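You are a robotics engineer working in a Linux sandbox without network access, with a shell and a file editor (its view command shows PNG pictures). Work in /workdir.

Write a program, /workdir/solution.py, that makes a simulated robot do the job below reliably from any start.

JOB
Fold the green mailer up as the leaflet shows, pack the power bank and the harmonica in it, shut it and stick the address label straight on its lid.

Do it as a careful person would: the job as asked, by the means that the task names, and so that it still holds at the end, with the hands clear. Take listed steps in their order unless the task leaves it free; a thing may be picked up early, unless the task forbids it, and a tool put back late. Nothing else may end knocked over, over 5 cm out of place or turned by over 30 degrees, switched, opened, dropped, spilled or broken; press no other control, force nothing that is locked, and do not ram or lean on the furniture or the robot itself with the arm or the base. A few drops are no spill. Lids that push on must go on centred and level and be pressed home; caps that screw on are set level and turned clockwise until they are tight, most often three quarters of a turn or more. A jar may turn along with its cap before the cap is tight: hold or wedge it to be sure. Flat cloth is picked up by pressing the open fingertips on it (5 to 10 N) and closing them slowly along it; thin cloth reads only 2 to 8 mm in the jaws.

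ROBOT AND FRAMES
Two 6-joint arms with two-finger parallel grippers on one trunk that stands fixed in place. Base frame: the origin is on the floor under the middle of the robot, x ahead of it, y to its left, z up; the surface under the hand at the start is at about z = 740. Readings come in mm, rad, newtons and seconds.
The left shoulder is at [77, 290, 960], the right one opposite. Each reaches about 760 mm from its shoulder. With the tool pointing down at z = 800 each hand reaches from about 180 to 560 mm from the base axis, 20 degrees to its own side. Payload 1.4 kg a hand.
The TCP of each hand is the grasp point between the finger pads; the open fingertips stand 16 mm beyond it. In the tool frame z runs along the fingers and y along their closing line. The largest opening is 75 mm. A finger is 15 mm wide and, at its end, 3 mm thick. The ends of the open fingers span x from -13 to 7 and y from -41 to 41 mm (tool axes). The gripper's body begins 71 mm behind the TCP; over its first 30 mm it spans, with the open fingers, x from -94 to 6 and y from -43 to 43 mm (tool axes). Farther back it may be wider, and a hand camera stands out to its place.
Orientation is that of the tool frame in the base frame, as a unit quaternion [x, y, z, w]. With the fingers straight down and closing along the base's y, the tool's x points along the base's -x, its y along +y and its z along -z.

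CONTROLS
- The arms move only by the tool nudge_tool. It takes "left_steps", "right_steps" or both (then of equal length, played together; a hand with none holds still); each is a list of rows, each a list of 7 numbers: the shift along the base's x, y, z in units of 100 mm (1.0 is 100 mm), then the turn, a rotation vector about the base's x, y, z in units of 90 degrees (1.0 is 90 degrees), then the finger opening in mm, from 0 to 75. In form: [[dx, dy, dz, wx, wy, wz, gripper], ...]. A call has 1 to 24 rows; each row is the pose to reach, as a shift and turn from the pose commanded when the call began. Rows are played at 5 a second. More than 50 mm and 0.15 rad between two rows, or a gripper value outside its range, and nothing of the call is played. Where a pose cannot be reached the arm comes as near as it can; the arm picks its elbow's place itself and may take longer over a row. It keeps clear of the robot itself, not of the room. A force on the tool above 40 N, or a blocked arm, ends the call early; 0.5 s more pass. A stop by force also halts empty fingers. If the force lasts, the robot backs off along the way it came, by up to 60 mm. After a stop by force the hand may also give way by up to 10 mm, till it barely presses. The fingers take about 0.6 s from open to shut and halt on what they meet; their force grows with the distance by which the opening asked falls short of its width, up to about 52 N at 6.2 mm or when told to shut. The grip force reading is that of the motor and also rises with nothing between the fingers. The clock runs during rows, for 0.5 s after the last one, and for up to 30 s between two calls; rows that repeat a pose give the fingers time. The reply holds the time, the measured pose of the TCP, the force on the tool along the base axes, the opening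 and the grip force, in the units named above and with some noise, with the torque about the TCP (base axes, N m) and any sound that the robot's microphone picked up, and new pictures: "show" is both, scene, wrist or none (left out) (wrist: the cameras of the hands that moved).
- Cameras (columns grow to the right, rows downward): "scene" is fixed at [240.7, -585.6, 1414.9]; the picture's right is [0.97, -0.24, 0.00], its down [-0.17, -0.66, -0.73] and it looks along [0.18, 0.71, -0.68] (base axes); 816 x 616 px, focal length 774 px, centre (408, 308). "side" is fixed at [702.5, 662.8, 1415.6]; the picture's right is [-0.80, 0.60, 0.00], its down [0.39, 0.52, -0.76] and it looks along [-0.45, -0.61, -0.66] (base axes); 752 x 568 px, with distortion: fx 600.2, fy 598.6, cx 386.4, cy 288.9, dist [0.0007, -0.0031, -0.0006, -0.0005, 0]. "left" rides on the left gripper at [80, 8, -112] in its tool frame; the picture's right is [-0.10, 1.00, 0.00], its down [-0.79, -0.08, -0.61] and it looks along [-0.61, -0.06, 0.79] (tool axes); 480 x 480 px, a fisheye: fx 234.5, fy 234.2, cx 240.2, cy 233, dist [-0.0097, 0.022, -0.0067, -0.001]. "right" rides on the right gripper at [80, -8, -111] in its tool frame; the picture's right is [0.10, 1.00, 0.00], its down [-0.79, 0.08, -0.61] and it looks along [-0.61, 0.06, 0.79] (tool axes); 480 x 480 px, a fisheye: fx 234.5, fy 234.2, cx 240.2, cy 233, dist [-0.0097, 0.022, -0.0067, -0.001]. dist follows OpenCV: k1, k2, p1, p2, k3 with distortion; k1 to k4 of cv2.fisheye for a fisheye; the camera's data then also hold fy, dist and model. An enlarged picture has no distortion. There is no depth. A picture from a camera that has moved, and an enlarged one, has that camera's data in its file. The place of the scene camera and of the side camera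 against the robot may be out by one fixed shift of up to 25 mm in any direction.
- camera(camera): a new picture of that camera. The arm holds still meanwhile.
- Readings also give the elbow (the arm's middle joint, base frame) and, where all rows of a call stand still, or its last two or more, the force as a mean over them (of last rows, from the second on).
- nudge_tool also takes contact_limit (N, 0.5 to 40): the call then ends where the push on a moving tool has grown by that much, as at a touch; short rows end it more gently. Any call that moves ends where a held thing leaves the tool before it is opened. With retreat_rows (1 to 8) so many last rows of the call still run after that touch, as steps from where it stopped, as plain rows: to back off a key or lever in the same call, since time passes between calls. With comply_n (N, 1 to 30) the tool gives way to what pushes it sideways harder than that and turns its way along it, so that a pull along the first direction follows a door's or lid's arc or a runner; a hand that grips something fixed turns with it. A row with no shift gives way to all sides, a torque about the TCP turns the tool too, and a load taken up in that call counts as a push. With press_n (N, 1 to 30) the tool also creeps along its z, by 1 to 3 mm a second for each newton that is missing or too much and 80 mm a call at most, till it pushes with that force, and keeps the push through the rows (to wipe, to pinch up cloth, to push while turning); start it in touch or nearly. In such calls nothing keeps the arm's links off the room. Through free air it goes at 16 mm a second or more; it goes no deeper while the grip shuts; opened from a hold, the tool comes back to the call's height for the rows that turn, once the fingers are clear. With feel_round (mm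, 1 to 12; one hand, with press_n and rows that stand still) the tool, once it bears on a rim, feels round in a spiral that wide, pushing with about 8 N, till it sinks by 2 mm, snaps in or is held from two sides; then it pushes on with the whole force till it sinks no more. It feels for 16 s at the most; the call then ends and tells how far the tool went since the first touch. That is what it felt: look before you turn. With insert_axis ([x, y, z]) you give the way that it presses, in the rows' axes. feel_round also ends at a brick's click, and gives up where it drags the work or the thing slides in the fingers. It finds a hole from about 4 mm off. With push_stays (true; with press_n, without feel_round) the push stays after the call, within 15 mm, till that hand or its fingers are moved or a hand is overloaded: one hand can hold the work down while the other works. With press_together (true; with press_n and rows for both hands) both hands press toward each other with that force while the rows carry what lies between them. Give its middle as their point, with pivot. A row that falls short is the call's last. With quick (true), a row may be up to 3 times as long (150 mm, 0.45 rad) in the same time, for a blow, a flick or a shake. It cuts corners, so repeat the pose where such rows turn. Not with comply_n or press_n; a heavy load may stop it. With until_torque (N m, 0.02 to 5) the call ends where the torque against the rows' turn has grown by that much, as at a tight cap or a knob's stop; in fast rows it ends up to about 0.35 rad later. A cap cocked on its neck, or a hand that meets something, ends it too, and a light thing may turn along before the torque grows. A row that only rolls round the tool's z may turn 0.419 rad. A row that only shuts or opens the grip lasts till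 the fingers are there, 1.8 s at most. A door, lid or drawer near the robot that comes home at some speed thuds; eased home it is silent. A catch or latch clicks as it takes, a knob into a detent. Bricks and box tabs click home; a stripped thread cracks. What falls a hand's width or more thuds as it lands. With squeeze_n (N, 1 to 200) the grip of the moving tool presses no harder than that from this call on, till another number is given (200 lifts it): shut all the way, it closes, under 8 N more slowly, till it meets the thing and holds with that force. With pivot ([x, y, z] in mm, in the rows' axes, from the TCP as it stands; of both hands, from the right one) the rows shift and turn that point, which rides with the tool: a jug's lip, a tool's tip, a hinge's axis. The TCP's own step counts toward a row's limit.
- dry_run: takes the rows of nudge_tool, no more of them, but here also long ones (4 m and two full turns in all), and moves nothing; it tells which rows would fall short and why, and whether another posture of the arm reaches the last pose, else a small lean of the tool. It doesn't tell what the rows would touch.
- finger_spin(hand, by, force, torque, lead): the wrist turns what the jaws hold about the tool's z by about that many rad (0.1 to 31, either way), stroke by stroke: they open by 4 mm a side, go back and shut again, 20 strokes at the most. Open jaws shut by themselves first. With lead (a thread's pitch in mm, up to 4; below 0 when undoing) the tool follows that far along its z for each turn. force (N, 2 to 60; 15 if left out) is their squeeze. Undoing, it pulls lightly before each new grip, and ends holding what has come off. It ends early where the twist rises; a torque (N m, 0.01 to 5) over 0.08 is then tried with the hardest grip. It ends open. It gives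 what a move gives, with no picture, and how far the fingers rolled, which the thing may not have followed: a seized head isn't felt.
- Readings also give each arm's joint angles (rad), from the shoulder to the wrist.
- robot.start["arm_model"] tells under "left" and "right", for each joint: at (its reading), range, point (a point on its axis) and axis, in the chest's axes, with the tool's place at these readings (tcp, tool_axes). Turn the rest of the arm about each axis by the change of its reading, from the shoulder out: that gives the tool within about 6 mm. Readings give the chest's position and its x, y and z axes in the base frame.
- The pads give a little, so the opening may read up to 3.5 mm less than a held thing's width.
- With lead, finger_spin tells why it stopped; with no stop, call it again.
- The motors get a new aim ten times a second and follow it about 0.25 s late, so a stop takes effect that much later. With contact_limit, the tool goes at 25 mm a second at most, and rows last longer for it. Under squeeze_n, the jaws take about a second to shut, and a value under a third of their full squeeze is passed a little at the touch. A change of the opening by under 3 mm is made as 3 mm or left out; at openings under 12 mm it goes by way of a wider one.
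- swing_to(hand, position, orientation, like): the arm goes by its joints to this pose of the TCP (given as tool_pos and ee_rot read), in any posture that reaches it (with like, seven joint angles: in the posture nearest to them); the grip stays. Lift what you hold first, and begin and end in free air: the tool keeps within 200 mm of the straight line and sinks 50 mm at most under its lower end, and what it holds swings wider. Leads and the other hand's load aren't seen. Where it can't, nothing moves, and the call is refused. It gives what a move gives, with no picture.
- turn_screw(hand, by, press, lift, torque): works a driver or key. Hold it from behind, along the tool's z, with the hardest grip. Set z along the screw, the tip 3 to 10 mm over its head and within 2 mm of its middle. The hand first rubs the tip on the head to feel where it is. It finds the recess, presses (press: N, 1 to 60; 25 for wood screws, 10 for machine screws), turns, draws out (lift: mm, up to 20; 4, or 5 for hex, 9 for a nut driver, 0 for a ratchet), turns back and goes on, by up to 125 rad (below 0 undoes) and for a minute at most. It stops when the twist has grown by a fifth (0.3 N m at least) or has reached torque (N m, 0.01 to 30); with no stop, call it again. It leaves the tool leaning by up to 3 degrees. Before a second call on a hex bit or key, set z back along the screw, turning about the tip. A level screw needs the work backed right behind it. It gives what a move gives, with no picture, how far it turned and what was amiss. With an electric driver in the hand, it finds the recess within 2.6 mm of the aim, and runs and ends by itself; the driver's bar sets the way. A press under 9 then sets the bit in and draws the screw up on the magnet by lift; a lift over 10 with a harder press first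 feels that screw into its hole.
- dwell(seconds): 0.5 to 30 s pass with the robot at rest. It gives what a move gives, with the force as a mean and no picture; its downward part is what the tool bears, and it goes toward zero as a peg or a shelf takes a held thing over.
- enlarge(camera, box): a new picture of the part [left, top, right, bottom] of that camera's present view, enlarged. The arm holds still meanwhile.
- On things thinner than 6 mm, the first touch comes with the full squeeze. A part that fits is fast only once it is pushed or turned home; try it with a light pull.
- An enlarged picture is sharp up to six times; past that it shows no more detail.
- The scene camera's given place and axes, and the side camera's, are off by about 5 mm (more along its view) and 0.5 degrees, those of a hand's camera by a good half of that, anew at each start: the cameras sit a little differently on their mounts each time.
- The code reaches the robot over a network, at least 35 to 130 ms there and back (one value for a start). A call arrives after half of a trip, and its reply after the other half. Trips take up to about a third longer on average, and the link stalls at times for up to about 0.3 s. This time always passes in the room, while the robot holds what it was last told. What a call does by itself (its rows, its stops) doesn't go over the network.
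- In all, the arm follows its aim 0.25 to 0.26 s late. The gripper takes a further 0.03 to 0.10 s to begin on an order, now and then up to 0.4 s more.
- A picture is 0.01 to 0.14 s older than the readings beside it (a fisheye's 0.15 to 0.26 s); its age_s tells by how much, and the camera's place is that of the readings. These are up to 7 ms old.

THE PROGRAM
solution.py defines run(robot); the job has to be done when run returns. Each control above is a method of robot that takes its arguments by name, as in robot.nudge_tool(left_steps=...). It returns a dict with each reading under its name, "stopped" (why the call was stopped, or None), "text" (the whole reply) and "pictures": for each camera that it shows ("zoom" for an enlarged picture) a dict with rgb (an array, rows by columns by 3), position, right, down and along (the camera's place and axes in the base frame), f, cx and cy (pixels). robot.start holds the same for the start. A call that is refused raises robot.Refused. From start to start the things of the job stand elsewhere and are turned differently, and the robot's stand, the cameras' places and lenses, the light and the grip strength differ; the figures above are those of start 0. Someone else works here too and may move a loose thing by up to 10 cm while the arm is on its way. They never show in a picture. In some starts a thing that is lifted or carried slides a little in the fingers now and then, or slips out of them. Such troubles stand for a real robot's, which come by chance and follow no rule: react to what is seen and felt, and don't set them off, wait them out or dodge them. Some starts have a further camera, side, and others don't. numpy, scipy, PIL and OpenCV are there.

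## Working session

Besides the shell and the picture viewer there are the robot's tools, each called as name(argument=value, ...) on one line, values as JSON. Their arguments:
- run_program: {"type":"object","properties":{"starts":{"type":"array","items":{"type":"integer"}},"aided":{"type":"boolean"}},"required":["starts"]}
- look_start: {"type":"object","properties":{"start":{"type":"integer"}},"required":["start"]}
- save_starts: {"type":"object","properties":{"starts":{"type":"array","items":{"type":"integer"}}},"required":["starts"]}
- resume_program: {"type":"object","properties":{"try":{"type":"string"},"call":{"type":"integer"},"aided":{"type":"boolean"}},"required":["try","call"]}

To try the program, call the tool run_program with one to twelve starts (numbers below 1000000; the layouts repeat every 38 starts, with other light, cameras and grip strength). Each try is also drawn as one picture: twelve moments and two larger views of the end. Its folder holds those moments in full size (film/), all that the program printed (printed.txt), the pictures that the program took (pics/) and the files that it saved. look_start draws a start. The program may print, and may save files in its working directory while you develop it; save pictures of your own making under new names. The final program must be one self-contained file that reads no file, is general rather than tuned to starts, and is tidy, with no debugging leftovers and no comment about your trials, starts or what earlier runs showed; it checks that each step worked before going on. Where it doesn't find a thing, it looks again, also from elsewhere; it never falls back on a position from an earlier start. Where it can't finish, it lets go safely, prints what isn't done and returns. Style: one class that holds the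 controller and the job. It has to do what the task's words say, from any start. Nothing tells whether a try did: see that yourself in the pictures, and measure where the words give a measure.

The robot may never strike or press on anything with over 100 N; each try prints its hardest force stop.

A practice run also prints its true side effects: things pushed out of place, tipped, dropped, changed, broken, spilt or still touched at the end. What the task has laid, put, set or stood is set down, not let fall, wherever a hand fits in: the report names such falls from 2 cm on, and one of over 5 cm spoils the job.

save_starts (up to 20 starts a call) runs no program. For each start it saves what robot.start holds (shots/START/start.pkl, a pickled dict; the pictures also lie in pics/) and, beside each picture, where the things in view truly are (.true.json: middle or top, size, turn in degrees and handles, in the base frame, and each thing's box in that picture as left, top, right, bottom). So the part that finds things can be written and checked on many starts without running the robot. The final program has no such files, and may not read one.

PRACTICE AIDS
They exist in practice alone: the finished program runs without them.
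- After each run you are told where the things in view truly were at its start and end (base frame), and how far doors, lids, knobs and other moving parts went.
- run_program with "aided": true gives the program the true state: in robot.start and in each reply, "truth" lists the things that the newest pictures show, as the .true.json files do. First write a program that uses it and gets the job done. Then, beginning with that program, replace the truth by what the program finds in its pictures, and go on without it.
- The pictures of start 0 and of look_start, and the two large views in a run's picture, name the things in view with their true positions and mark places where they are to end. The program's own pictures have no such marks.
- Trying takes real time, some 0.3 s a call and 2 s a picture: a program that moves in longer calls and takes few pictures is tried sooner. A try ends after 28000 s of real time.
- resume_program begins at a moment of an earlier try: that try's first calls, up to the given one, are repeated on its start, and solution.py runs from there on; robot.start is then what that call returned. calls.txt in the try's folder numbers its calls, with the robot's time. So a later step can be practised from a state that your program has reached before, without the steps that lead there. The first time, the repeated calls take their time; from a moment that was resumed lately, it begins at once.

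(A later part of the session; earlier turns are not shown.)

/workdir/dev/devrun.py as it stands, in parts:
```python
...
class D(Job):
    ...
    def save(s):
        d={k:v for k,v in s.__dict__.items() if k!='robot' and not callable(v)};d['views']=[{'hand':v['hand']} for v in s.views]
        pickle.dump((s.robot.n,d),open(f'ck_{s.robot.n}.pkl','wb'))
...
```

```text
truly, at the end (base frame, mm): green mailer middle [396.0, 38.0, 741.0], turned -88.0 degrees; power bank middle [391.0, 83.0, 752.0], turned 2.0 degrees; green mailer inside top [400.0, 38.0, 743.0], turned -88.0 degrees; harmonica middle [395.0, 3.0, 752.0], turned -44.0 degrees; address label middle [396.0, 18.0, 799.0], turned -89.0 degrees; green mailer left wall top middle [393.0, 138.0, 799.0], turned to 92.7 degrees (shut 90.0, open 0.0); green mailer right wall top middle [398.0, -62.0, 799.0], turned to 93.5 degrees (shut 90.0, open 0.0); green mailer left front ear middle [360.0, 137.0, 769.0], turned to 89.5 degrees (shut 90.0, open 0.0); green mailer left outer wall middle [393.0, 142.0, 771.0], turned to 89.5 degrees (shut 90.0, open 0.0); green mailer right front ear middle [365.0, -63.0, 769.0], turned to 89.5 degrees (shut 90.0, open 0.0); green mailer right outer wall middle [398.0, -65.0, 771.0], turned to 89.5 degrees (shut 90.0, open 0.0); green mailer left inner wall middle [393.0, 135.0, 771.0], turned to 86.6 degrees (shut 90.0, open 0.0); green mailer left lid wing middle [393.0, 129.0, 776.0], turned to 92.0 degrees (shut 90.0, open 0.0); green mailer right inner wall middle [398.0, -58.0, 771.0], turned to 85.7 degrees (shut 90.0, open 0.0); green mailer right lid wing middle [398.0, -52.0, 776.0], turned to 94.0 degrees (shut 90.0, open 0.0); green mailer left back ear middle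 [425.0, 139.0, 769.0], turned to 89.5 degrees (shut 90.0, open 0.0)
truly, parts that move: green mailer left wall top turns from 90 (shut) to 0 (open) degrees: 0 at the start, -0.4 to 99.4 on the way, 92.7 at the end; green mailer right front ear turns from 90 (shut) to 0 (open) degrees: -0 at the start, -69.1 to 167.3 on the way, 89.5 at the end; green mailer left outer wall turns from 90 (shut) to 0 (open) degrees: -0 at the start, -5.5 to 90.4 on the way, 89.5 at the end; green mailer left inner wall turns from 90 (shut) to 0 (open) degrees: 0 at the start, -0.2 to 101 on the way, 86.6 at the end; green mailer left front ear turns from 90 (shut) to 0 (open) degrees: -0 at the start, -69.1 to 161.4 on the way, 89.5 at the end; green mailer right outer wall turns from 90 (shut) to 0 (open) degrees: -0 at the start, -0 to 90.4 on the way, 89.5 at the end; green mailer right wall top turns from 90 (shut) to 0 (open) degrees: 0 at the start, 0 to 99.6 on the way, 93.5 at the end; green mailer front wall turns from 90 (shut) to 0 (open) degrees: 0 at the start, 0 to 158.2 on the way, 89.4 at the end
The mailer is folded, packed, shut and labelled.

start 362: the program ran to its end; ended at 1404 s after 826 calls; force stops 0; side effects: none; picture: runs/089_start362/film.png
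truly, at the start (base frame, mm): green mailer middle [432.0, 22.0, 741.0], turned -67.0 degrees; power bank middle [460.0, 340.0, 749.0], turned -17.0 degrees; green mailer inside top [436.0, 23.0, 743.0], turned -67.0 degrees; harmonica middle [291.0, 290.0, 749.0], turned 119.0 degrees; address label middle [391.0, -357.0, 815.0], turned -71.0 degrees; green mailer left inner wall middle [356.0, 203.0, 741.0], turned to 0.0 degrees (shut 90.0, open 0.0); green mailer left wall top middle [368.0, 174.0, 741.0], turned to 0.0 degrees (shut 90.0, open 0.0); green mailer left outer wall middle [381.0, 144.0, 741.0], turned to -0.0 degrees (shut 90.0, open 0.0); green mailer front wall middle [351.0, -12.0, 741.0], turned to 0.0 degrees (shut 90.0, open 0.0); green mailer left back ear middle [463.0, 171.0, 741.0], turned to 0.0 degrees (shut 90.0, open 0.0); green mailer left front ear middle [303.0, 105.0, 741.0], turned to -0.0 degrees (shut 90.0, open 0.0); green mailer right front ear middle [400.0, -128.0, 741.0], turned to -0.0 degrees (shut 90.0, open 0.0); green mailer left lid wing middle [550.0, 194.0, 741.0], turned to 0.0 degrees (shut 90.0, open 0.0); green mailer back wall middle [513.0, 56.0, 741.0], turned to -0.0 degrees (shut 90.0, open 0.0); green mailer right outer wall middle [483.0, -101.0, 741.0], turned to -0.0 degrees (shut 90.0, open 0.0); green mailer right wall top middle [495.0, -131.0, 741.0], turned to 0.0 degrees (shut 90.0, open 0.0)
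truly, at the end (base frame, mm): green mailer middle [413.0, 32.0, 741.0], turned -73.0 degrees; power bank middle [395.0, 74.0, 752.0], turned 17.0 degrees; green mailer inside top [417.0, 34.0, 743.0], turned -73.0 degrees; harmonica middle [420.0, 0.0, 752.0], turned 152.0 degrees; address label middle [415.0, 13.0, 799.0], turned -74.0 degrees; green mailer right wall top middle [443.0, -63.0, 799.0], turned to 92.6 degrees (shut 90.0, open 0.0); green mailer left wall top middle [383.0, 128.0, 799.0], turned to 92.8 degrees (shut 90.0, open 0.0); label feeder middle [430.0, -343.0, 777.0], turned -71.0 degrees; green mailer left front ear middle [351.0, 118.0, 769.0], turned to 89.5 degrees (shut 90.0, open 0.0); green mailer right front ear middle [411.0, -73.0, 769.0], turned to 89.5 degrees (shut 90.0, open 0.0); green mailer left outer wall middle [382.0, 131.0, 771.0], turned to 89.5 degrees (shut 90.0, open 0.0); green mailer right outer wall middle [444.0, -66.0, 771.0], turned to 89.5 degrees (shut 90.0, open 0.0); green mailer left inner wall middle [384.0, 124.0, 771.0], turned to 86.4 degrees (shut 90.0, open 0.0); green mailer right inner wall middle [442.0, -60.0, 771.0], turned to 86.7 degrees (shut 90.0, open 0.0); green mailer left lid wing middle [386.0, 119.0, 776.0], turned to 94.2 degrees (shut 90.0, open 0.0); green mailer right lid wing middle [440.0, -54.0, 776.0], turned to 93.8 degrees (shut 90.0, open 0.0)
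truly, parts that move: green mailer left inner wall turns from 90 (shut) to 0 (open) degrees: 0 at the start, 0 to 110.8 on the way, 86.4 at the end; green mailer left wall top turns from 90 (shut) to 0 (open) degrees: 0 at the start, -0.3 to 99.4 on the way, 92.8 at the end; green mailer left outer wall turns from 90 (shut) to 0 (open) degrees: -0 at the start, -4.7 to 90.5 on the way, 89.5 at the end; green mailer front wall turns from 90 (shut) to 0 (open) degrees: 0 at the start, 0 to 158.4 on the way, 89.4 at the end; green mailer left back ear turns from 90 (shut) to 0 (open) degrees: 0 at the start, -44.6 to 171.9 on the way, 89.5 at the end; green mailer left front ear turns from 90 (shut) to 0 (open) degrees: -0 at the start, -69.9 to 172 on the way, 89.5 at the end; green mailer right front ear turns from 90 (shut) to 0 (open) degrees: -0 at the start, -69.9 to 169.2 on the way, 89.5 at the end; green mailer left lid wing turns from 90 (shut) to 0 (open) degrees: 0 at the start, -17.3 to 172 on the way, 94.2 at the end
The mailer is folded, packed, shut and labelled.

start 363: the program ran to its end; ended at 1382 s after 763 calls; force stops 0; side effects: none; picture: runs/089_start363/film.png
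truly, at the start (base frame, mm): green mailer middle [437.0, -100.0, 741.0], turned -67.0 degrees; power bank middle [540.0, 217.0, 749.0], turned 142.0 degrees; green mailer inside top [441.0, -99.0, 743.0], turned -67.0 degrees; harmonica middle [415.0, 219.0, 749.0], turned 67.0 degrees; address label middle [627.0, -462.0, 815.0], turned -102.0 degrees; green mailer front wall middle [356.0, -134.0, 741.0], turned to 0.0 degrees (shut 90.0, open 0.0); green mailer left front ear middle [309.0, -18.0, 741.0], turned to -0.0 degrees (shut 90.0, open 0.0); green mailer right front ear middle [406.0, -250.0, 741.0], turned to -0.0 degrees (shut 90.0, open 0.0); green mailer left outer wall middle [386.0, 22.0, 741.0], turned to -0.0 degrees (shut 90.0, open 0.0); green mailer left wall top middle [374.0, 52.0, 741.0], turned to 0.0 degrees (shut 90.0, open 0.0); green mailer right outer wall middle [489.0, -223.0, 741.0], turned to -0.0 degrees (shut 90.0, open 0.0); green mailer left inner wall middle [361.0, 81.0, 741.0], turned to 0.0 degrees (shut 90.0, open 0.0); green mailer back wall middle [519.0, -66.0, 741.0], turned to -0.0 degrees (shut 90.0, open 0.0); green mailer right wall top middle [501.0, -252.0, 741.0], turned to 0.0 degrees (shut 90.0, open 0.0); green mailer left back ear middle [468.0, 49.0, 741.0], turned to 0.0 degrees (shut 90.0, open 0.0); green mailer right inner wall middle [513.0, -282.0, 741.0], turned to 0.0 degrees (shut 90.0, open 0.0)
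truly, at the end (base frame, mm): green mailer middle [382.0, 5.0, 741.0], turned -90.0 degrees; power bank middle [382.0, 52.0, 752.0], turned 180.0 degrees; green mailer inside top [386.0, 5.0, 743.0], turned -90.0 degrees; address label middle [382.0, -16.0, 799.0], turned -91.0 degrees; green mailer right wall top middle [382.0, -96.0, 799.0], turned to 94.6 degrees (shut 90.0, open 0.0); green mailer left wall top middle [383.0, 105.0, 799.0], turned to 93.5 degrees (shut 90.0, open 0.0); green mailer left front ear middle [350.0, 105.0, 769.0], turned to 89.5 degrees (shut 90.0, open 0.0); green mailer right front ear middle [349.0, -95.0, 769.0], turned to 89.5 degrees (shut 90.0, open 0.0); green mailer right outer wall middle [382.0, -99.0, 771.0], turned to 89.6 degrees (shut 90.0, open 0.0); green mailer left outer wall middle [383.0, 108.0, 771.0], turned to 89.5 degrees (shut 90.0, open 0.0); green mailer right inner wall middle [382.0, -92.0, 770.0], turned to 84.6 degrees (shut 90.0, open 0.0); green mailer left inner wall middle [383.0, 101.0, 771.0], turned to 85.7 degrees (shut 90.0, open 0.0); green mailer right lid wing middle [383.0, -86.0, 776.0], turned to 93.3 degrees (shut 90.0, open 0.0); green mailer left lid wing middle [383.0, 95.0, 776.0], turned to 94.1 degrees (shut 90.0, open 0.0); green mailer right back ear middle [415.0, -96.0, 769.0], turned to 89.5 degrees (shut 90.0, open 0.0); green mailer left back ear middle [415.0, 105.0, 769.0], turned to 89.5 degrees (shut 90.0, open 0.0)
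truly, parts that move: green mailer front wall turns from 90 (shut) to 0 (open) degrees: 0 at the start, 0 to 157.5 on the way, 89.4 at the end; green mailer left front ear turns from 90 (shut) to 0 (open) degrees: -0 at the start, -67.1 to 161.9 on the way, 89.5 at the end; green mailer right front ear turns from 90 (shut) to 0 (open) degrees: -0 at the start, -67.1 to 166.5 on the way, 89.5 at the end; green mailer left outer wall turns from 90 (shut) to 0 (open) degrees: -0 at the start, -4.6 to 90.4 on the way, 89.5 at the end; green mailer left wall top turns from 90 (shut) to 0 (open) degrees: 0 at the start, -0.3 to 99.6 on the way, 93.5 at the end; green mailer right outer wall turns from 90 (shut) to 0 (open) degrees: -0 at the start, -0 to 90.4 on the way, 89.6 at the end; green mailer left inner wall turns from 90 (shut) to 0 (open) degrees: 0 at the start, 0 to 109.9 on the way, 85.7 at the end; green mailer back wall turns from 90 (shut) to 0 (open) degrees: -0 at the start, -0 to 155.4 on the way, 91 at the end
The mailer is folded, packed, shut and labelled.

start 365: the program ran to its end; ended at 1445 s after 816 calls; force stops 0; side effects: none; picture: runs/089_start365/film.png
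truly, at the start (base frame, mm): green mailer middle [476.0, -82.0, 741.0], turned -3.0 degrees; power bank middle [409.0, 312.0, 749.0], turned -5.0 degrees; green mailer inside top [476.0, -78.0, 743.0], turned -3.0 degrees; harmonica middle [462.0, 234.0, 749.0], turned 19.0 degrees; address label middle [406.0, -373.0, 815.0], turned -94.0 degrees; label feeder middle [447.0, -375.0, 777.0], turned -94.0 degrees; green mailer left lid wing middle [373.0, 100.0, 741.0], turned to 0.0 degrees (shut 90.0, open 0.0); green mailer left back ear middle [355.0, 11.0, 741.0], turned to 0.0 degrees (shut 90.0, open 0.0); green mailer lid middle [486.0, 92.0, 741.0], turned to -0.0 degrees (shut 90.0, open 0.0); green mailer tuck flap middle [491.0, 175.0, 741.0], turned to -0.0 degrees (shut 90.0, open 0.0); green mailer left wall top middle [312.0, -73.0, 741.0], turned to -0.0 degrees (shut 90.0, open 0.0); green mailer left inner wall middle [280.0, -71.0, 741.0], turned to -0.0 degrees (shut 90.0, open 0.0); green mailer left outer wall middle [344.0, -75.0, 741.0], turned to -0.0 degrees (shut 90.0, open 0.0); green mailer back wall middle [481.0, 6.0, 741.0], turned to -0.0 degrees (shut 90.0, open 0.0); green mailer left front ear middle [345.0, -162.0, 741.0], turned to -0.0 degrees (shut 90.0, open 0.0); green mailer right lid wing middle [599.0, 87.0, 741.0], turned to 0.0 degrees (shut 90.0, open 0.0)
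truly, at the end (base frame, mm): green mailer middle [390.0, 24.0, 741.0], turned -89.0 degrees; power bank middle [387.0, 70.0, 752.0], turned 1.0 degrees; green mailer inside top [394.0, 24.0, 743.0], turned -89.0 degrees; harmonica middle [390.0, -8.0, 752.0], turned -43.0 degrees; address label middle [392.0, 5.0, 799.0], turned -89.0 degrees; green mailer left wall top middle [389.0, 124.0, 799.0], turned to 92.6 degrees (shut 90.0, open 0.0); green mailer right wall top middle [392.0, -77.0, 799.0], turned to 94.2 degrees (shut 90.0, open 0.0); green mailer left front ear middle [355.0, 123.0, 769.0], turned to 89.5 degrees (shut 90.0, open 0.0); green mailer left outer wall middle [389.0, 127.0, 771.0], turned to 89.5 degrees (shut 90.0, open 0.0); green mailer right front ear middle [359.0, -77.0, 769.0], turned to 89.5 degrees (shut 90.0, open 0.0); green mailer right outer wall middle [392.0, -80.0, 771.0], turned to 89.5 degrees (shut 90.0, open 0.0); green mailer left inner wall middle [389.0, 120.0, 771.0], turned to 86.7 degrees (shut 90.0, open 0.0); green mailer right inner wall middle [392.0, -73.0, 770.0], turned to 85.1 degrees (shut 90.0, open 0.0); green mailer left lid wing middle [389.0, 114.0, 776.0], turned to 95.4 degrees (shut 90.0, open 0.0); green mailer right lid wing middle [392.0, -67.0, 776.0], turned to 94.4 degrees (shut 90.0, open 0.0); green mailer right back ear middle [425.0, -76.0, 769.0], turned to 89.5 degrees (shut 90.0, open 0.0)
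truly, parts that move: green mailer left lid wing turns from 90 (shut) to 0 (open) degrees: 0 at the start, -17.4 to 172 on the way, 95.4 at the end; green mailer left back ear turns from 90 (shut) to 0 (open) degrees: 0 at the start, -48.9 to 165.9 on the way, 89.5 at the end; green mailer lid turns from 90 (shut) to 0 (open) degrees: -0 at the start, -45.2 to 91.5 on the way, 91.5 at the end; green mailer tuck flap turns from 90 (shut) to 0 (open) degrees: -0 at the start, -0.3 to 127.6 on the way, 88 at the end; green mailer left wall top turns from 90 (shut) to 0 (open) degrees: -0 at the start, -0.3 to 99.5 on the way, 92.6 at the end; green mailer left inner wall turns from 90 (shut) to 0 (open) degrees: -0 at the start, -0 to 109.9 on the way, 86.7 at the end; green mailer left outer wall turns from 90 (shut) to 0 (open) degrees: -0 at the start, -4.7 to 90.4 on the way, 89.5 at the end; green mailer back wall turns from 90 (shut) to 0 (open) degrees: -0 at the start, -0 to 153.8 on the way, 90.8 at the end
Trying again to lift the back wall.
The mailer is folded, packed, shut and labelled.

start 366: the program ran to its end; ended at 1290 s after 741 calls; force stops 0; side effects: none; picture: runs/089_start366/film.png
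truly, at the start (base frame, mm): green mailer middle [278.0, 89.0, 741.0], turned -83.0 degrees; power bank middle [395.0, 451.0, 749.0], turned -150.0 degrees; green mailer inside top [282.0, 89.0, 743.0], turned -83.0 degrees; harmonica middle [267.0, 461.0, 749.0], turned -173.0 degrees; address label middle [511.0, -294.0, 815.0], turned -115.0 degrees; green mailer right outer wall middle [294.0, -43.0, 741.0], turned to -0.0 degrees (shut 90.0, open 0.0); green mailer right wall top middle [298.0, -75.0, 741.0], turned to 0.0 degrees (shut 90.0, open 0.0); green mailer right front ear middle [207.0, -47.0, 741.0], turned to -0.0 degrees (shut 90.0, open 0.0); green mailer right inner wall middle [301.0, -107.0, 741.0], turned to 0.0 degrees (shut 90.0, open 0.0); green mailer right back ear middle [379.0, -26.0, 741.0], turned to 0.0 degrees (shut 90.0, open 0.0); green mailer front wall middle [191.0, 78.0, 741.0], turned to -0.0 degrees (shut 90.0, open 0.0); green mailer back wall middle [366.0, 99.0, 741.0], turned to -0.0 degrees (shut 90.0, open 0.0); green mailer right lid wing middle [466.0, -3.0, 741.0], turned to 0.0 degrees (shut 90.0, open 0.0); green mailer left inner wall middle [255.0, 284.0, 741.0], turned to 0.0 degrees (shut 90.0, open 0.0); green mailer left wall top middle [259.0, 252.0, 741.0], turned to 0.0 degrees (shut 90.0, open 0.0); green mailer lid middle [451.0, 109.0, 741.0], turned to -0.0 degrees (shut 90.0, open 0.0)
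truly, at the end (base frame, mm): green mailer middle [382.0, 11.0, 741.0], turned -92.0 degrees; power bank middle [384.0, 58.0, 752.0], turned 179.0 degrees; green mailer inside top [386.0, 11.0, 743.0], turned -92.0 degrees; harmonica middle [379.0, -23.0, 752.0], turned 133.0 degrees; address label middle [383.0, -10.0, 799.0], turned -92.0 degrees; green mailer left wall top middle [385.0, 111.0, 799.0], turned to 92.1 degrees (shut 90.0, open 0.0); green mailer right wall top middle [379.0, -89.0, 799.0], turned to 93.6 degrees (shut 90.0, open 0.0); green mailer left front ear middle [352.0, 112.0, 769.0], turned to 89.5 degrees (shut 90.0, open 0.0); green mailer left outer wall middle [385.0, 115.0, 771.0], turned to 89.5 degrees (shut 90.0, open 0.0); green mailer right front ear middle [346.0, -88.0, 769.0], turned to 89.5 degrees (shut 90.0, open 0.0); green mailer right outer wall middle [379.0, -92.0, 771.0], turned to 89.5 degrees (shut 90.0, open 0.0); green mailer left inner wall middle [385.0, 108.0, 771.0], turned to 87.2 degrees (shut 90.0, open 0.0); green mailer left lid wing middle [385.0, 102.0, 776.0], turned to 93.4 degrees (shut 90.0, open 0.0); green mailer right inner wall middle [379.0, -85.0, 771.0], turned to 85.7 degrees (shut 90.0, open 0.0); green mailer right lid wing middle [379.0, -80.0, 776.0], turned to 92.8 degrees (shut 90.0, open 0.0); green mailer left back ear middle [417.0, 110.0, 769.0], turned to 89.5 degrees (shut 90.0, open 0.0)
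truly, parts that move: green mailer right outer wall turns from 90 (shut) to 0 (open) degrees: -0 at the start, -0 to 90.4 on the way, 89.5 at the end; green mailer right wall top turns from 90 (shut) to 0 (open) degrees: 0 at the start, 0 to 99.7 on the way, 93.6 at the end; green mailer right front ear turns from 90 (shut) to 0 (open) degrees: -0 at the start, -65.8 to 166 on the way, 89.5 at the end; green mailer right inner wall turns from 90 (shut) to 0 (open) degrees: 0 at the start, 0 to 107.3 on the way, 85.7 at the end; green mailer right back ear turns from 90 (shut) to 0 (open) degrees: 0 at the start, -46.9 to 166.2 on the way, 89.5 at the end; green mailer front wall turns from 90 (shut) to 0 (open) degrees: -0 at the start, -0 to 157.1 on the way, 89.4 at the end; green mailer back wall turns from 90 (shut) to 0 (open) degrees: -0 at the start, -0 to 153.4 on the way, 90.9 at the end; green mailer right lid wing turns from 90 (shut) to 0 (open) degrees: 0 at the start, -5.4 to 172 on the way, 92.8 at the end
The mailer is folded, packed, shut and labelled.

start 371: the program ran to its end; ended at 1427 s after 831 calls; force stops 0; side effects: none; picture: runs/089_start371/film.png
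truly, at the start (base frame, mm): green mailer middle [404.0, -6.0, 741.0], turned -78.0 degrees; power bank middle [446.0, 327.0, 749.0], turned -57.0 degrees; green mailer inside top [408.0, -6.0, 743.0], turned -78.0 degrees; harmonica middle [325.0, 286.0, 749.0], turned -133.0 degrees; address label middle [359.0, -351.0, 815.0], turned -85.0 degrees; green mailer left inner wall middle [364.0, 186.0, 741.0], turned to 0.0 degrees (shut 90.0, open 0.0); green mailer left wall top middle [370.0, 155.0, 741.0], turned to 0.0 degrees (shut 90.0, open 0.0); green mailer left outer wall middle [377.0, 123.0, 741.0], turned to -0.0 degrees (shut 90.0, open 0.0); green mailer left front ear middle [293.0, 99.0, 741.0], turned to -0.0 degrees (shut 90.0, open 0.0); green mailer left back ear middle [463.0, 135.0, 741.0], turned to 0.0 degrees (shut 90.0, open 0.0); green mailer front wall middle [318.0, -24.0, 741.0], turned to 0.0 degrees (shut 90.0, open 0.0); green mailer right front ear middle [345.0, -148.0, 741.0], turned to -0.0 degrees (shut 90.0, open 0.0); green mailer left lid wing middle [553.0, 141.0, 741.0], turned to 0.0 degrees (shut 90.0, open 0.0); green mailer right outer wall middle [431.0, -136.0, 741.0], turned to -0.0 degrees (shut 90.0, open 0.0); green mailer back wall middle [490.0, 12.0, 741.0], turned to -0.0 degrees (shut 90.0, open 0.0); green mailer right wall top middle [438.0, -168.0, 741.0], turned to 0.0 degrees (shut 90.0, open 0.0)
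truly, at the end (base frame, mm): green mailer middle [381.0, 32.0, 741.0], turned -89.0 degrees; power bank middle [378.0, 80.0, 752.0], turned 1.0 degrees; green mailer inside top [385.0, 32.0, 743.0], turned -89.0 degrees; harmonica middle [378.0, 4.0, 752.0], turned 136.0 degrees; address label middle [393.0, 12.0, 799.0], turned -89.0 degrees; green mailer left wall top middle [379.0, 132.0, 799.0], turned to 93.5 degrees (shut 90.0, open 0.0); green mailer right wall top middle [382.0, -68.0, 799.0], turned to 93.5 degrees (shut 90.0, open 0.0); green mailer left front ear middle [346.0, 132.0, 769.0], turned to 89.5 degrees (shut 90.0, open 0.0); green mailer left outer wall middle [379.0, 136.0, 771.0], turned to 89.5 degrees (shut 90.0, open 0.0); green mailer right front ear middle [349.0, -69.0, 769.0], turned to 89.5 degrees (shut 90.0, open 0.0); green mailer right outer wall middle [382.0, -72.0, 771.0], turned to 89.5 degrees (shut 90.0, open 0.0); green mailer left inner wall middle [379.0, 128.0, 771.0], turned to 85.7 degrees (shut 90.0, open 0.0); green mailer right inner wall middle [382.0, -64.0, 771.0], turned to 85.8 degrees (shut 90.0, open 0.0); green mailer left lid wing middle [379.0, 123.0, 776.0], turned to 93.7 degrees (shut 90.0, open 0.0); green mailer right lid wing middle [382.0, -59.0, 776.0], turned to 92.8 degrees (shut 90.0, open 0.0); label feeder middle [400.0, -347.0, 777.0], turned -85.0 degrees
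truly, parts that move: green mailer left inner wall turns from 90 (shut) to 0 (open) degrees: 0 at the start, 0 to 104.6 on the way, 85.7 at the end; green mailer left wall top turns from 90 (shut) to 0 (open) degrees: 0 at the start, -0.3 to 99.5 on the way, 93.5 at the end; green mailer left outer wall turns from 90 (shut) to 0 (open) degrees: -0 at the start, -4.8 to 90.4 on the way, 89.5 at the end; green mailer left front ear turns from 90 (shut) to 0 (open) degrees: -0 at the start, -69.5 to 165.8 on the way, 89.5 at the end; green mailer left back ear turns from 90 (shut) to 0 (open) degrees: 0 at the start, -45.8 to 166.1 on the way, 89.5 at the end; green mailer front wall turns from 90 (shut) to 0 (open) degrees: 0 at the start, 0 to 158.3 on the way, 89.4 at the end; green mailer right front ear turns from 90 (shut) to 0 (open) degrees: -0 at the start, -69.5 to 164.5 on the way, 89.5 at the end; green mailer left lid wing turns from 90 (shut) to 0 (open) degrees: 0 at the start, -17 to 171.9 on the way, 93.7 at the end
Backing off: the label is not between the fingers.
Trying again to stick the label on.
Backing off: the label is not between the fingers.
Trying again to stick the label on.
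The mailer is folded, packed, shut and labelled.

start 373: the program ran to its end; ended at 1414 s after 775 calls; force stops 0; side effects: none; picture: runs/089_start373/film.png
truly, at the start (base frame, mm): green mailer middle [265.0, -140.0, 741.0], turned -74.0 degrees; power bank middle [283.0, 203.0, 749.0], turned -51.0 degrees; green mailer inside top [268.0, -139.0, 743.0], turned -74.0 degrees; harmonica middle [385.0, 143.0, 749.0], turned -121.0 degrees; address label middle [286.0, -507.0, 815.0], turned -55.0 degrees; green mailer right wall top middle [309.0, -299.0, 741.0], turned to 0.0 degrees (shut 90.0, open 0.0); green mailer right outer wall middle [300.0, -268.0, 741.0], turned to -0.0 degrees (shut 90.0, open 0.0); green mailer left back ear middle [314.0, 5.0, 741.0], turned to 0.0 degrees (shut 90.0, open 0.0); green mailer right inner wall middle [317.0, -329.0, 741.0], turned to 0.0 degrees (shut 90.0, open 0.0); green mailer left wall top middle [220.0, 19.0, 741.0], turned to 0.0 degrees (shut 90.0, open 0.0); green mailer left outer wall middle [229.0, -12.0, 741.0], turned to -0.0 degrees (shut 90.0, open 0.0); green mailer right back ear middle [382.0, -238.0, 741.0], turned to 0.0 degrees (shut 90.0, open 0.0); green mailer left inner wall middle [212.0, 50.0, 741.0], turned to 0.0 degrees (shut 90.0, open 0.0); green mailer right front ear middle [215.0, -285.0, 741.0], turned to -0.0 degrees (shut 90.0, open 0.0); green mailer left lid wing middle [403.0, 16.0, 741.0], turned to 0.0 degrees (shut 90.0, open 0.0); green mailer left front ear middle [147.0, -42.0, 741.0], turned to -0.0 degrees (shut 90.0, open 0.0)
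truly, at the end (base frame, mm): green mailer middle [384.0, 8.0, 741.0], turned -65.0 degrees; power bank middle [361.0, 51.0, 752.0], turned 25.0 degrees; green mailer inside top [387.0, 10.0, 743.0], turned -65.0 degrees; harmonica middle [397.0, -23.0, 752.0], turned 159.0 degrees; address label middle [388.0, -13.0, 799.0], turned -66.0 degrees; green mailer left wall top middle [342.0, 99.0, 799.0], turned to 93.3 degrees (shut 90.0, open 0.0); green mailer right wall top middle [425.0, -83.0, 799.0], turned to 93.2 degrees (shut 90.0, open 0.0); green mailer left outer wall middle [341.0, 102.0, 771.0], turned to 89.5 degrees (shut 90.0, open 0.0); green mailer right outer wall middle [427.0, -86.0, 771.0], turned to 89.5 degrees (shut 90.0, open 0.0); green mailer left inner wall middle [344.0, 95.0, 771.0], turned to 86.0 degrees (shut 90.0, open 0.0); green mailer left lid wing middle [346.0, 91.0, 776.0], turned to 93.0 degrees (shut 90.0, open 0.0); green mailer right inner wall middle [424.0, -80.0, 771.0], turned to 86.1 degrees (shut 90.0, open 0.0); green mailer right lid wing middle [421.0, -74.0, 776.0], turned to 94.8 degrees (shut 90.0, open 0.0); green mailer left back ear middle [371.0, 112.0, 769.0], turned to 89.5 degrees (shut 90.0, open 0.0); green mailer right back ear middle [455.0, -70.0, 769.0], turned to 89.5 degrees (shut 90.0, open 0.0); green mailer lid middle [384.0, 8.0, 797.0], turned to 91.3 degrees (shut 90.0, open 0.0)
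truly, parts that move: green mailer right wall top turns from 90 (shut) to 0 (open) degrees: 0 at the start, -0.1 to 99.7 on the way, 93.2 at the end; green mailer right outer wall turns from 90 (shut) to 0 (open) degrees: -0 at the start, -0 to 90.4 on the way, 89.5 at the end; green mailer left back ear turns from 90 (shut) to 0 (open) degrees: 0 at the start, -54.9 to 168.2 on the way, 89.5 at the end; green mailer right inner wall turns from 90 (shut) to 0 (open) degrees: 0 at the start, 0 to 108.8 on the way, 86.1 at the end; green mailer left wall top turns from 90 (shut) to 0 (open) degrees: 0 at the start, -0.3 to 99.4 on the way, 93.3 at the end; green mailer left outer wall turns from 90 (shut) to 0 (open) degrees: -0 at the start, -6.2 to 90.4 on the way, 89.5 at the end; green mailer right back ear turns from 90 (shut) to 0 (open) degrees: 0 at the start, -54.9 to 166.2 on the way, 89.5 at the end; green mailer left inner wall turns from 90 (shut) to 0 (open) degrees: 0 at the start, 0 to 111.8 on the way, 86 at the end
The mailer is folded, packed, shut and labelled.
```

```bash
cd /workdir; cmp solution.py dev/final_089.py && echo same; for s in 306 348 349 351 355 357 362 363 365 366 371 373; do cmp -s runs/089_start$s/solution.py solution.py || echo differs $s; done
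python - <<'EOF'
from PIL import Image,ImageDraw
import numpy as np,glob
S=[306,348,349,351,355,357,362,363,365,366,371,373]
box={306:(384,10,-89),348:(394,31,-86),349:(388,19,-89),351:(427,-4,-75),355:(417,-9,-76),357:(396,38,-88),362:(413,32,-73),363:(382,5,-90),365:(390,24,-89),366:(382,11,-92),371:(381,32,-89),373:(384,8,-65)}
lab={306:(387,-11,-89),348:(394,6,-86),349:(393,-1,-89),351:(431,-22,-76),355:(418,-29,-76),357:(396,18,-89),362:(415,13,-74),363:(382,-16,-91),365:(392,5,-89),366:(383,-10,-92),371:(393,12,-89),373:(388,-13,-66)}
for s in S:
    b,l=box[s],lab[s];a=np.radians(b[2]);d=np.subtract(l[:2],b[:2])
    x,y=d@[np.cos(a),np.sin(a)],d@[-np.sin(a),np.cos(a)]
    print(s,'label along/across lid',round(x,1),round(y,1),'skew',l[2]-b[2],'margin to lid edge',round(min(92-abs(x)-28,57-abs(y)-42),1))
W=Image.new('RGB',(4*440,3*332))
for k,s in enumerate(S):
    im=Image.open(sorted(glob.glob(f'runs/089_start{s}/film/*.png'))[-1]).convert('RGB').resize((440,332));ImageDraw.Draw(im).text((5,5),str(s),fill='yellow');W.paste(im,(k%4*440,k//4*332))
W.save('view/end089.png')
EOF
ls runs/089_start371/pics | tail -12; grep -n "def stick_label" -A36 solution.py
```

```text
same
306 label along/across lid 21.0 2.6 skew 0 margin to lid edge 12.4
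348 label along/across lid 24.9 -1.7 skew 0 margin to lid edge 13.3
349 label along/across lid 20.1 4.7 skew 0 margin to lid edge 10.3
351 label along/across lid 18.4 -0.8 skew -1 margin to lid edge 14.2
355 label along/across lid 19.6 -3.9 skew 0 margin to lid edge 11.1
357 label along/across lid 20.0 -0.7 skew -1 margin to lid edge 14.3
362 label along/across lid 18.8 -3.6 skew -1 margin to lid edge 11.4
363 label along/across lid 21.0 -0.0 skew -1 margin to lid edge 15.0
365 label along/across lid 19.0 1.7 skew 0 margin to lid edge 13.3
366 label along/across lid 21.0 1.7 skew 0 margin to lid edge 13.3
371 label along/across lid 20.2 11.6 skew 0 margin to lid edge 3.4
373 label along/across lid 20.7 -5.2 skew -1 margin to lid edge 9.8
808_right.json
808_right.png
810_right.json
810_right.png
812_right.json
812_right.png
889_right.json
889_right.png
892_left.json
892_left.png
893_right.json
893_right.png
2051:    def stick_label(self, hand):
2052-        slope, flip = self.label_grip(hand)
2053-        self.turn_for_label(hand, flip)
2054-        self.take_label(hand, slope, flip)
2055-        self.lay_label(hand, 50, flip)
2056-        self.move(hand, self.at(hand, (30, -20, 150), -80, 10, -10), opening=75, rest=3)
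2057-        spots = laid(np.dstack(np.meshgrid(np.arange(2, 39, 4), np.arange(-32, 33, 4))), self.state[BOX_AT])
2058-        cover = on_map(self.evidence([self.look(hand)], "white", TABLE + 58.6), spots).mean()
2059-        self.labelled = cover > -0.3
2060-
2061-    def lay_label(self, hand, slope, flip):
2062-        """Sets the label's far end on the lid, lays it down toward the fingers and lets the other hand press it on."""
2063-        other, place = OTHER[hand], self.box() @ frame([20, 0, 58.6])
2064-
2065-        def pose(middle, far, over=0.0):
2066-            angles = np.array([slope, middle, far]) * DEG
2067-            return self.label_pinch(place, slope, flip, 42 - np.cos(angles) @ [16, 28, 28],
2068-                                    over + np.sin(angles) @ [16, 28, 28])
2069-
2070-        self.move(hand, pose(slope + 4, slope + 5, 40), pose(slope + 4, slope + 5, 8), step=15, free=False)
2071-        self.settle(hand)
2072-        self.move(hand, pose(slope + 4, slope + 5), pose(0.7 * slope, 0.5 * slope), pose(0.4 * slope, 0),
2073-                  pose(8, 0), step=3, free=False)
2074-        self.hold(other, (-20, 26), (0, 32, 10), 7, over=40, height=58.6)
2075-        self.move(hand, self.goal[hand], opening=12, rest=2, free=False)
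2076-        self.move(hand, frame(self.toward(hand, [0, -35, 6])) @ self.goal[hand], self.goal[hand] @ frame([0, 0, -80]),
2077-                  step=4, free=False)
2078-        self.move(hand, frame(self.toward(hand, [170, 0, 30])) @ self.goal[hand])
2079-        self.ease(other, frame(UP * 15) @ self.tip(other))
2080-        for x, y in ((0, 0), (0, -28), (-18, -30), (18, -30), (18, 0), (18, 30), (-18, 30), (-18, 0)):
2081-            self.press(other, self.at(other, (-20 + x, y, 58.6), 0, 32, 0), 7)
2082-            self.ease(other, frame(UP * 12) @ self.tip(other))
2083-        self.let_go(other, 50)
2084-
2085-    # ---- the job
2086-
2087-    def see(self):
```

View /workdir/view/end089.png

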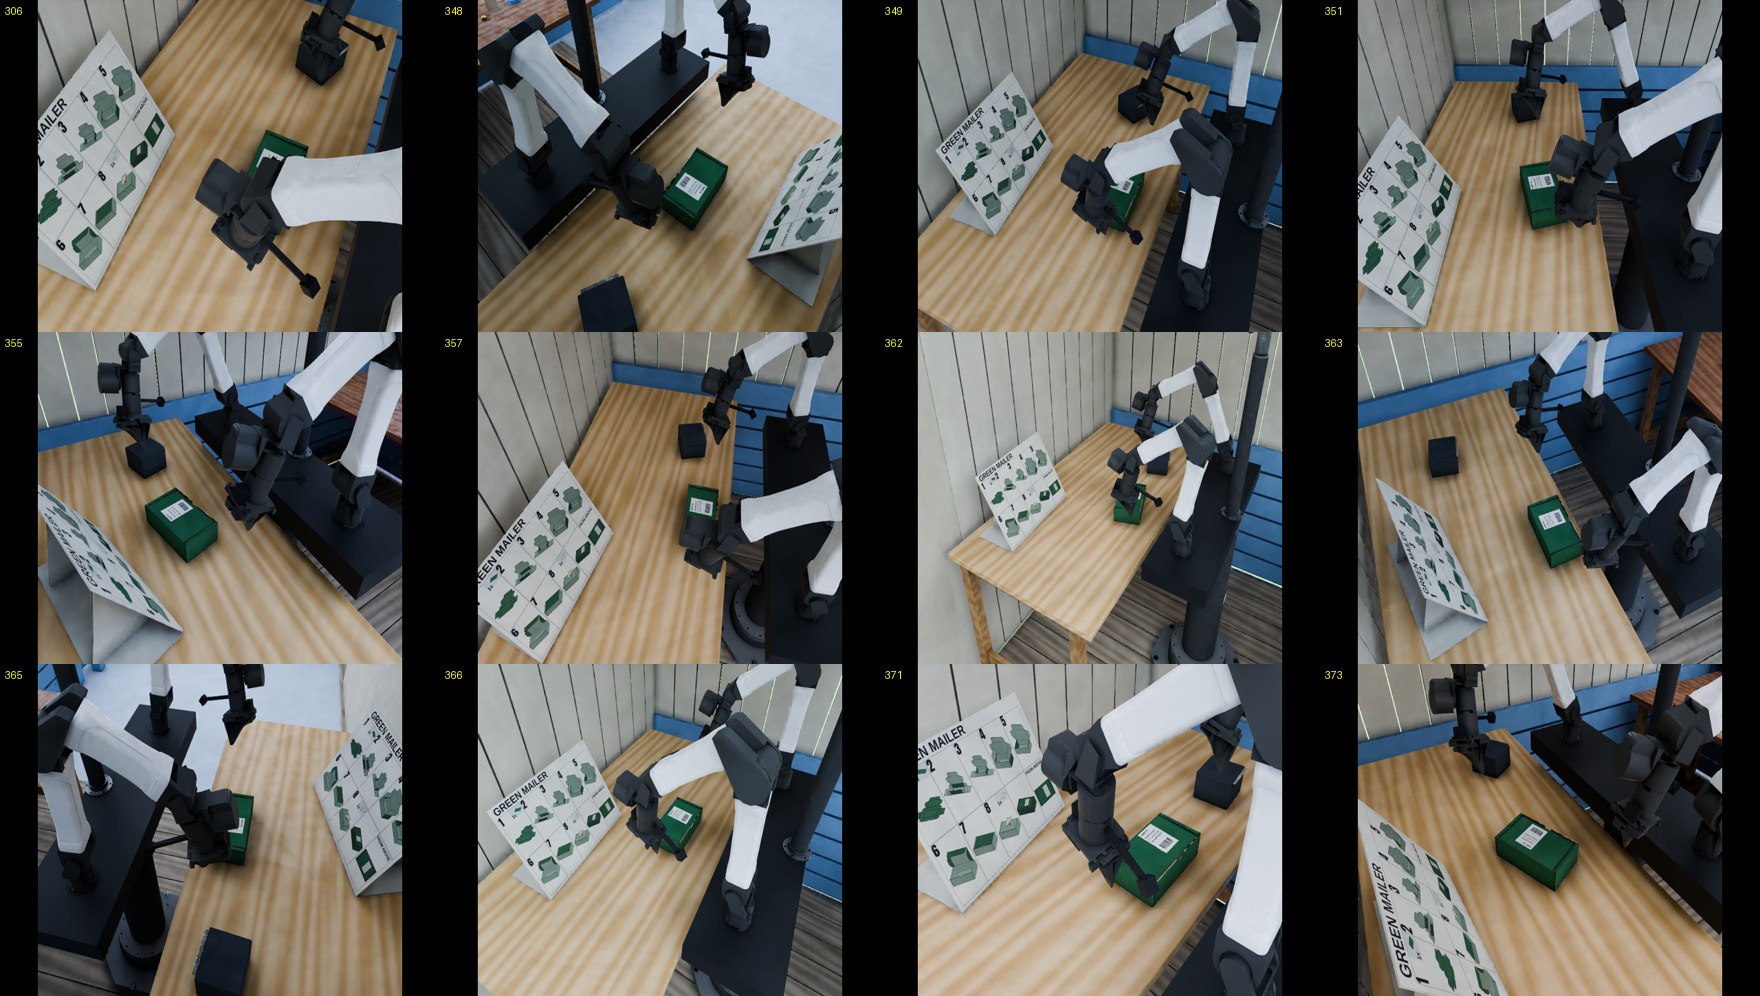

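View /workdir/runs/089_start371/film.png

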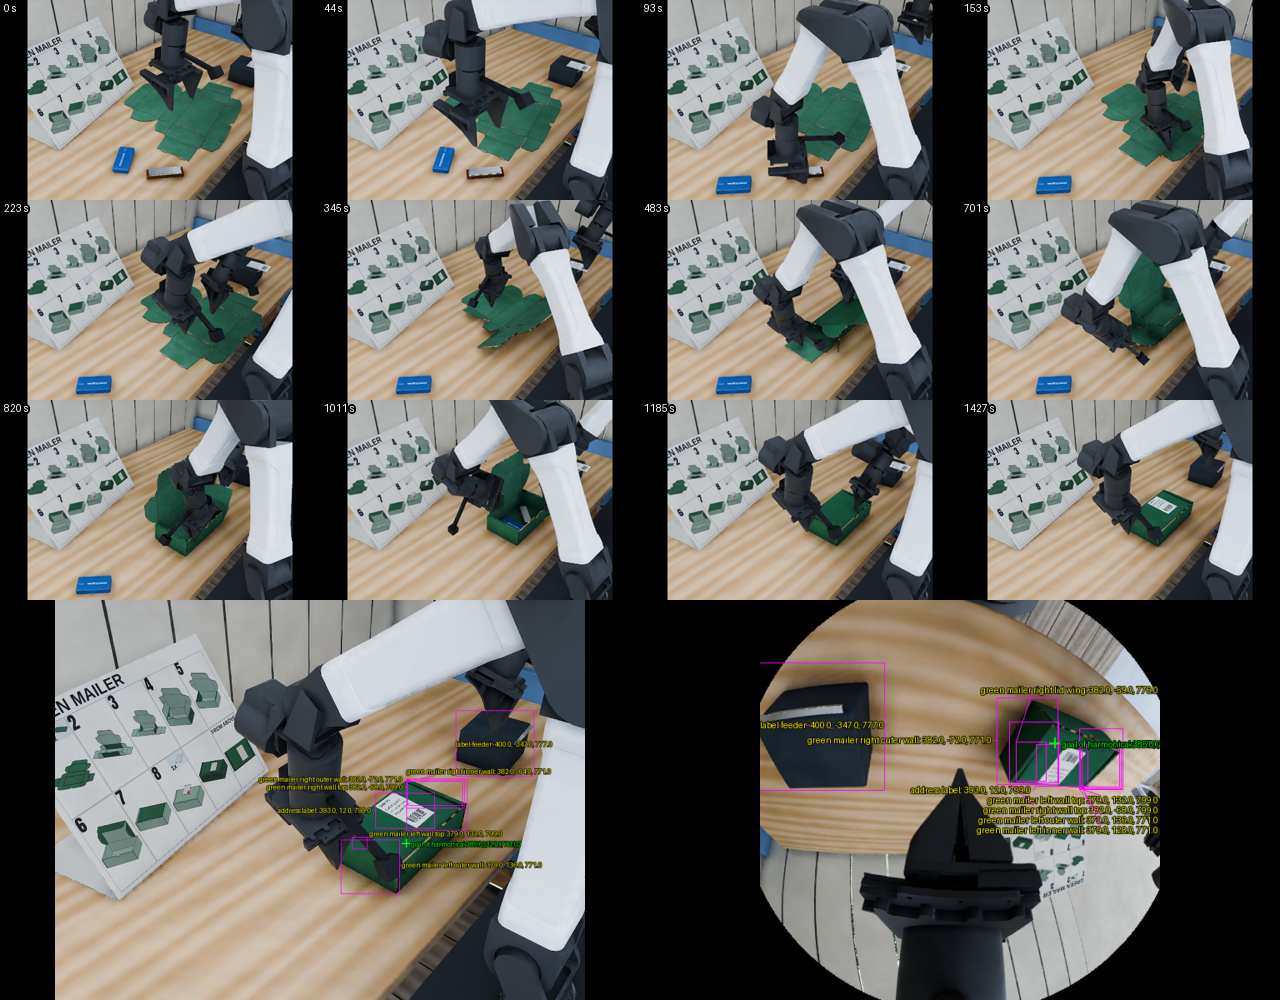

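```bash
cd /workdir && cmp solution.py dev/final_089.py && echo same && python3 -c "import ast;ast.parse(open('solution.py').read());print('parses')" && wc -l solution.py && grep -n -i -E "open\(|truth|pickle|\.json|imwrite|\.save\(" solution.py; ls runs/089_start363
```

```text
same
parses
2262 solution.py
calls.txt
film
film.png
pics
printed.txt
solution.py
```

View /workdir/runs/089_start363/film.png

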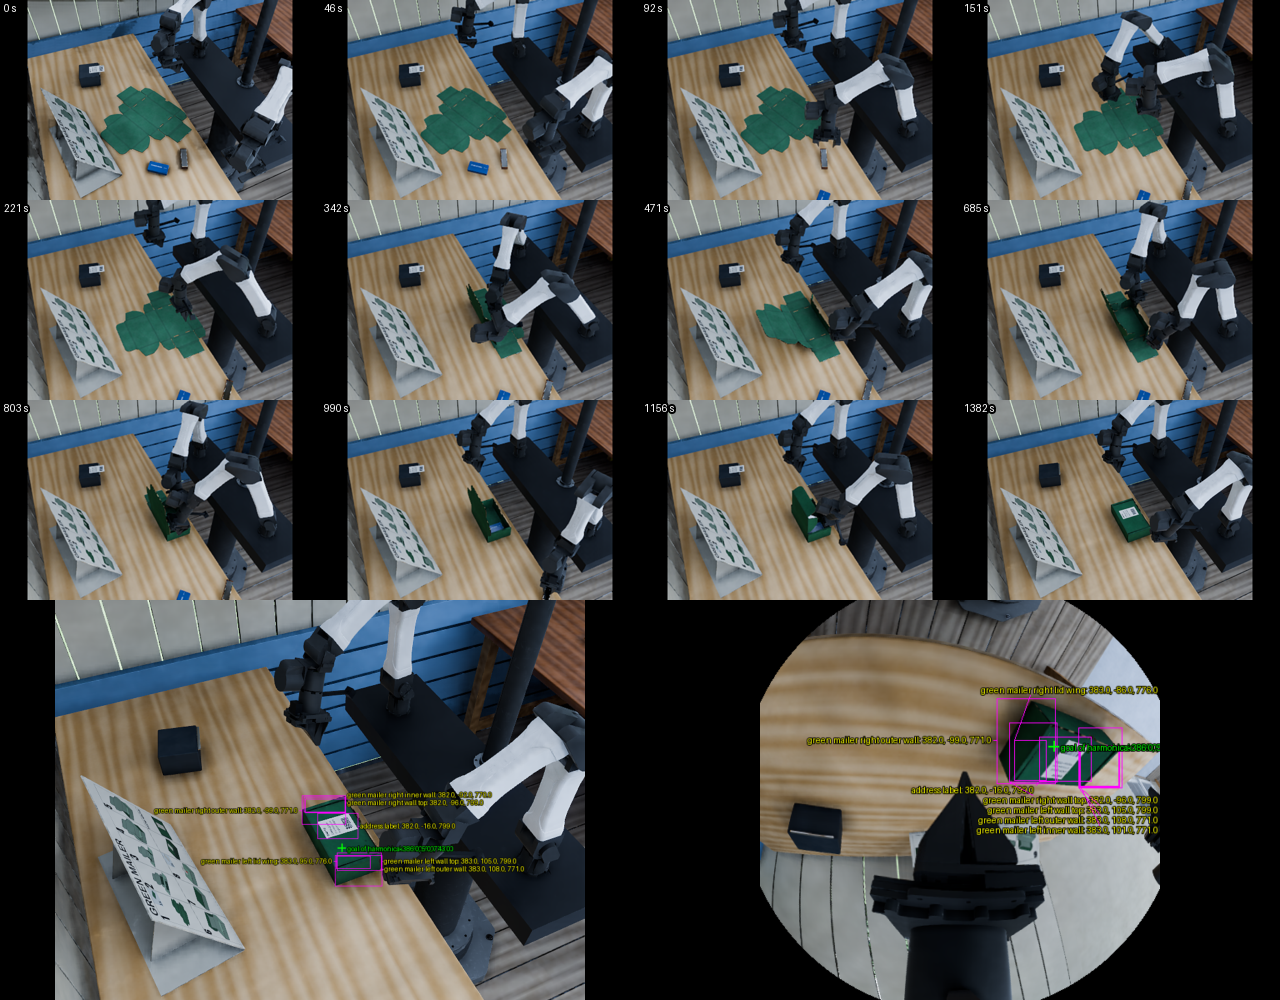

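```bash
cd /workdir && ls runs/089_start363/film && tail -n 40 runs/089_start363/printed.txt | cut -c1-400 && python3 - <<'E'
from PIL import Image
import glob
fs=sorted(glob.glob('runs/089_start363/film/*.png')+glob.glob('runs/089_start363/film/*.jpg'))
for f in fs: print(f, Image.open(f).size)
E
```

```text
00_0s.png
01_46s.png
02_92s.png
03_151s.png
04_221s.png
05_342s.png
06_471s.png
07_685s.png
08_803s.png
09_990s.png
10_1156s.png
11_1382s.png
The mailer is folded, packed, shut and labelled.
runs/089_start363/film/00_0s.png (640, 400)
runs/089_start363/film/01_46s.png (640, 400)
runs/089_start363/film/02_92s.png (640, 400)
runs/089_start363/film/03_151s.png (640, 400)
runs/089_start363/film/04_221s.png (640, 400)
runs/089_start363/film/05_342s.png (640, 400)
runs/089_start363/film/06_471s.png (640, 400)
runs/089_start363/film/07_685s.png (640, 400)
runs/089_start363/film/08_803s.png (640, 400)
runs/089_start363/film/09_990s.png (640, 400)
runs/089_start363/film/10_1156s.png (640, 400)
runs/089_start363/film/11_1382s.png (640, 400)
```

```bash
cd /workdir && ls runs/089_start363/pics | grep png | tail -n 50
```

```text
316_right.png
322_left.png
323_right.png
330_right.png
349_right.png
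369_right.png
376_left.png
377_right.png
386_left.png
405_left.png
426_left.png
440_left.png
457_left.png
470_left.png
500_left.png
506_left.png
507_right.png
515_right.png
531_right.png
560_right.png
566_left.png
567_right.png
570_left.png
573_left.png
590_left.png
591_right.png
593_left.png
598_left.png
616_left.png
617_right.png
625_left.png
642_left.png
648_left.png
649_right.png
657_right.png
674_right.png
690_right.png
697_left.png
698_right.png
709_left.png
710_right.png
729_left.png
730_right.png
744_left.png
745_right.png
747_right.png
749_right.png
821_right.png
824_left.png
825_right.png
```

```bash
cd /workdir && python3 - <<'E'
from PIL import Image
d='runs/089_start363/'
names=['566_left','570_left','573_left','590_left','593_left','598_left','616_left','617_right','625_left','642_left','648_left','649_right']
W=Image.new('RGB',(4*400,4*400))
for i,n in enumerate(names):
    W.paste(Image.open(d+'pics/'+n+'.png').convert('RGB').resize((400,400)),((i%4)*400,(i//4)*400))
for i,n in enumerate(['09_990s','10_1156s','11_1382s']):
    W.paste(Image.open(d+'film/'+n+'.png').convert('RGB').crop((260,150,460,350)).resize((400,400),Image.LANCZOS),(i*400,1200))
W.save('dev/check363.png')
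E
```

```text
(no output)
```

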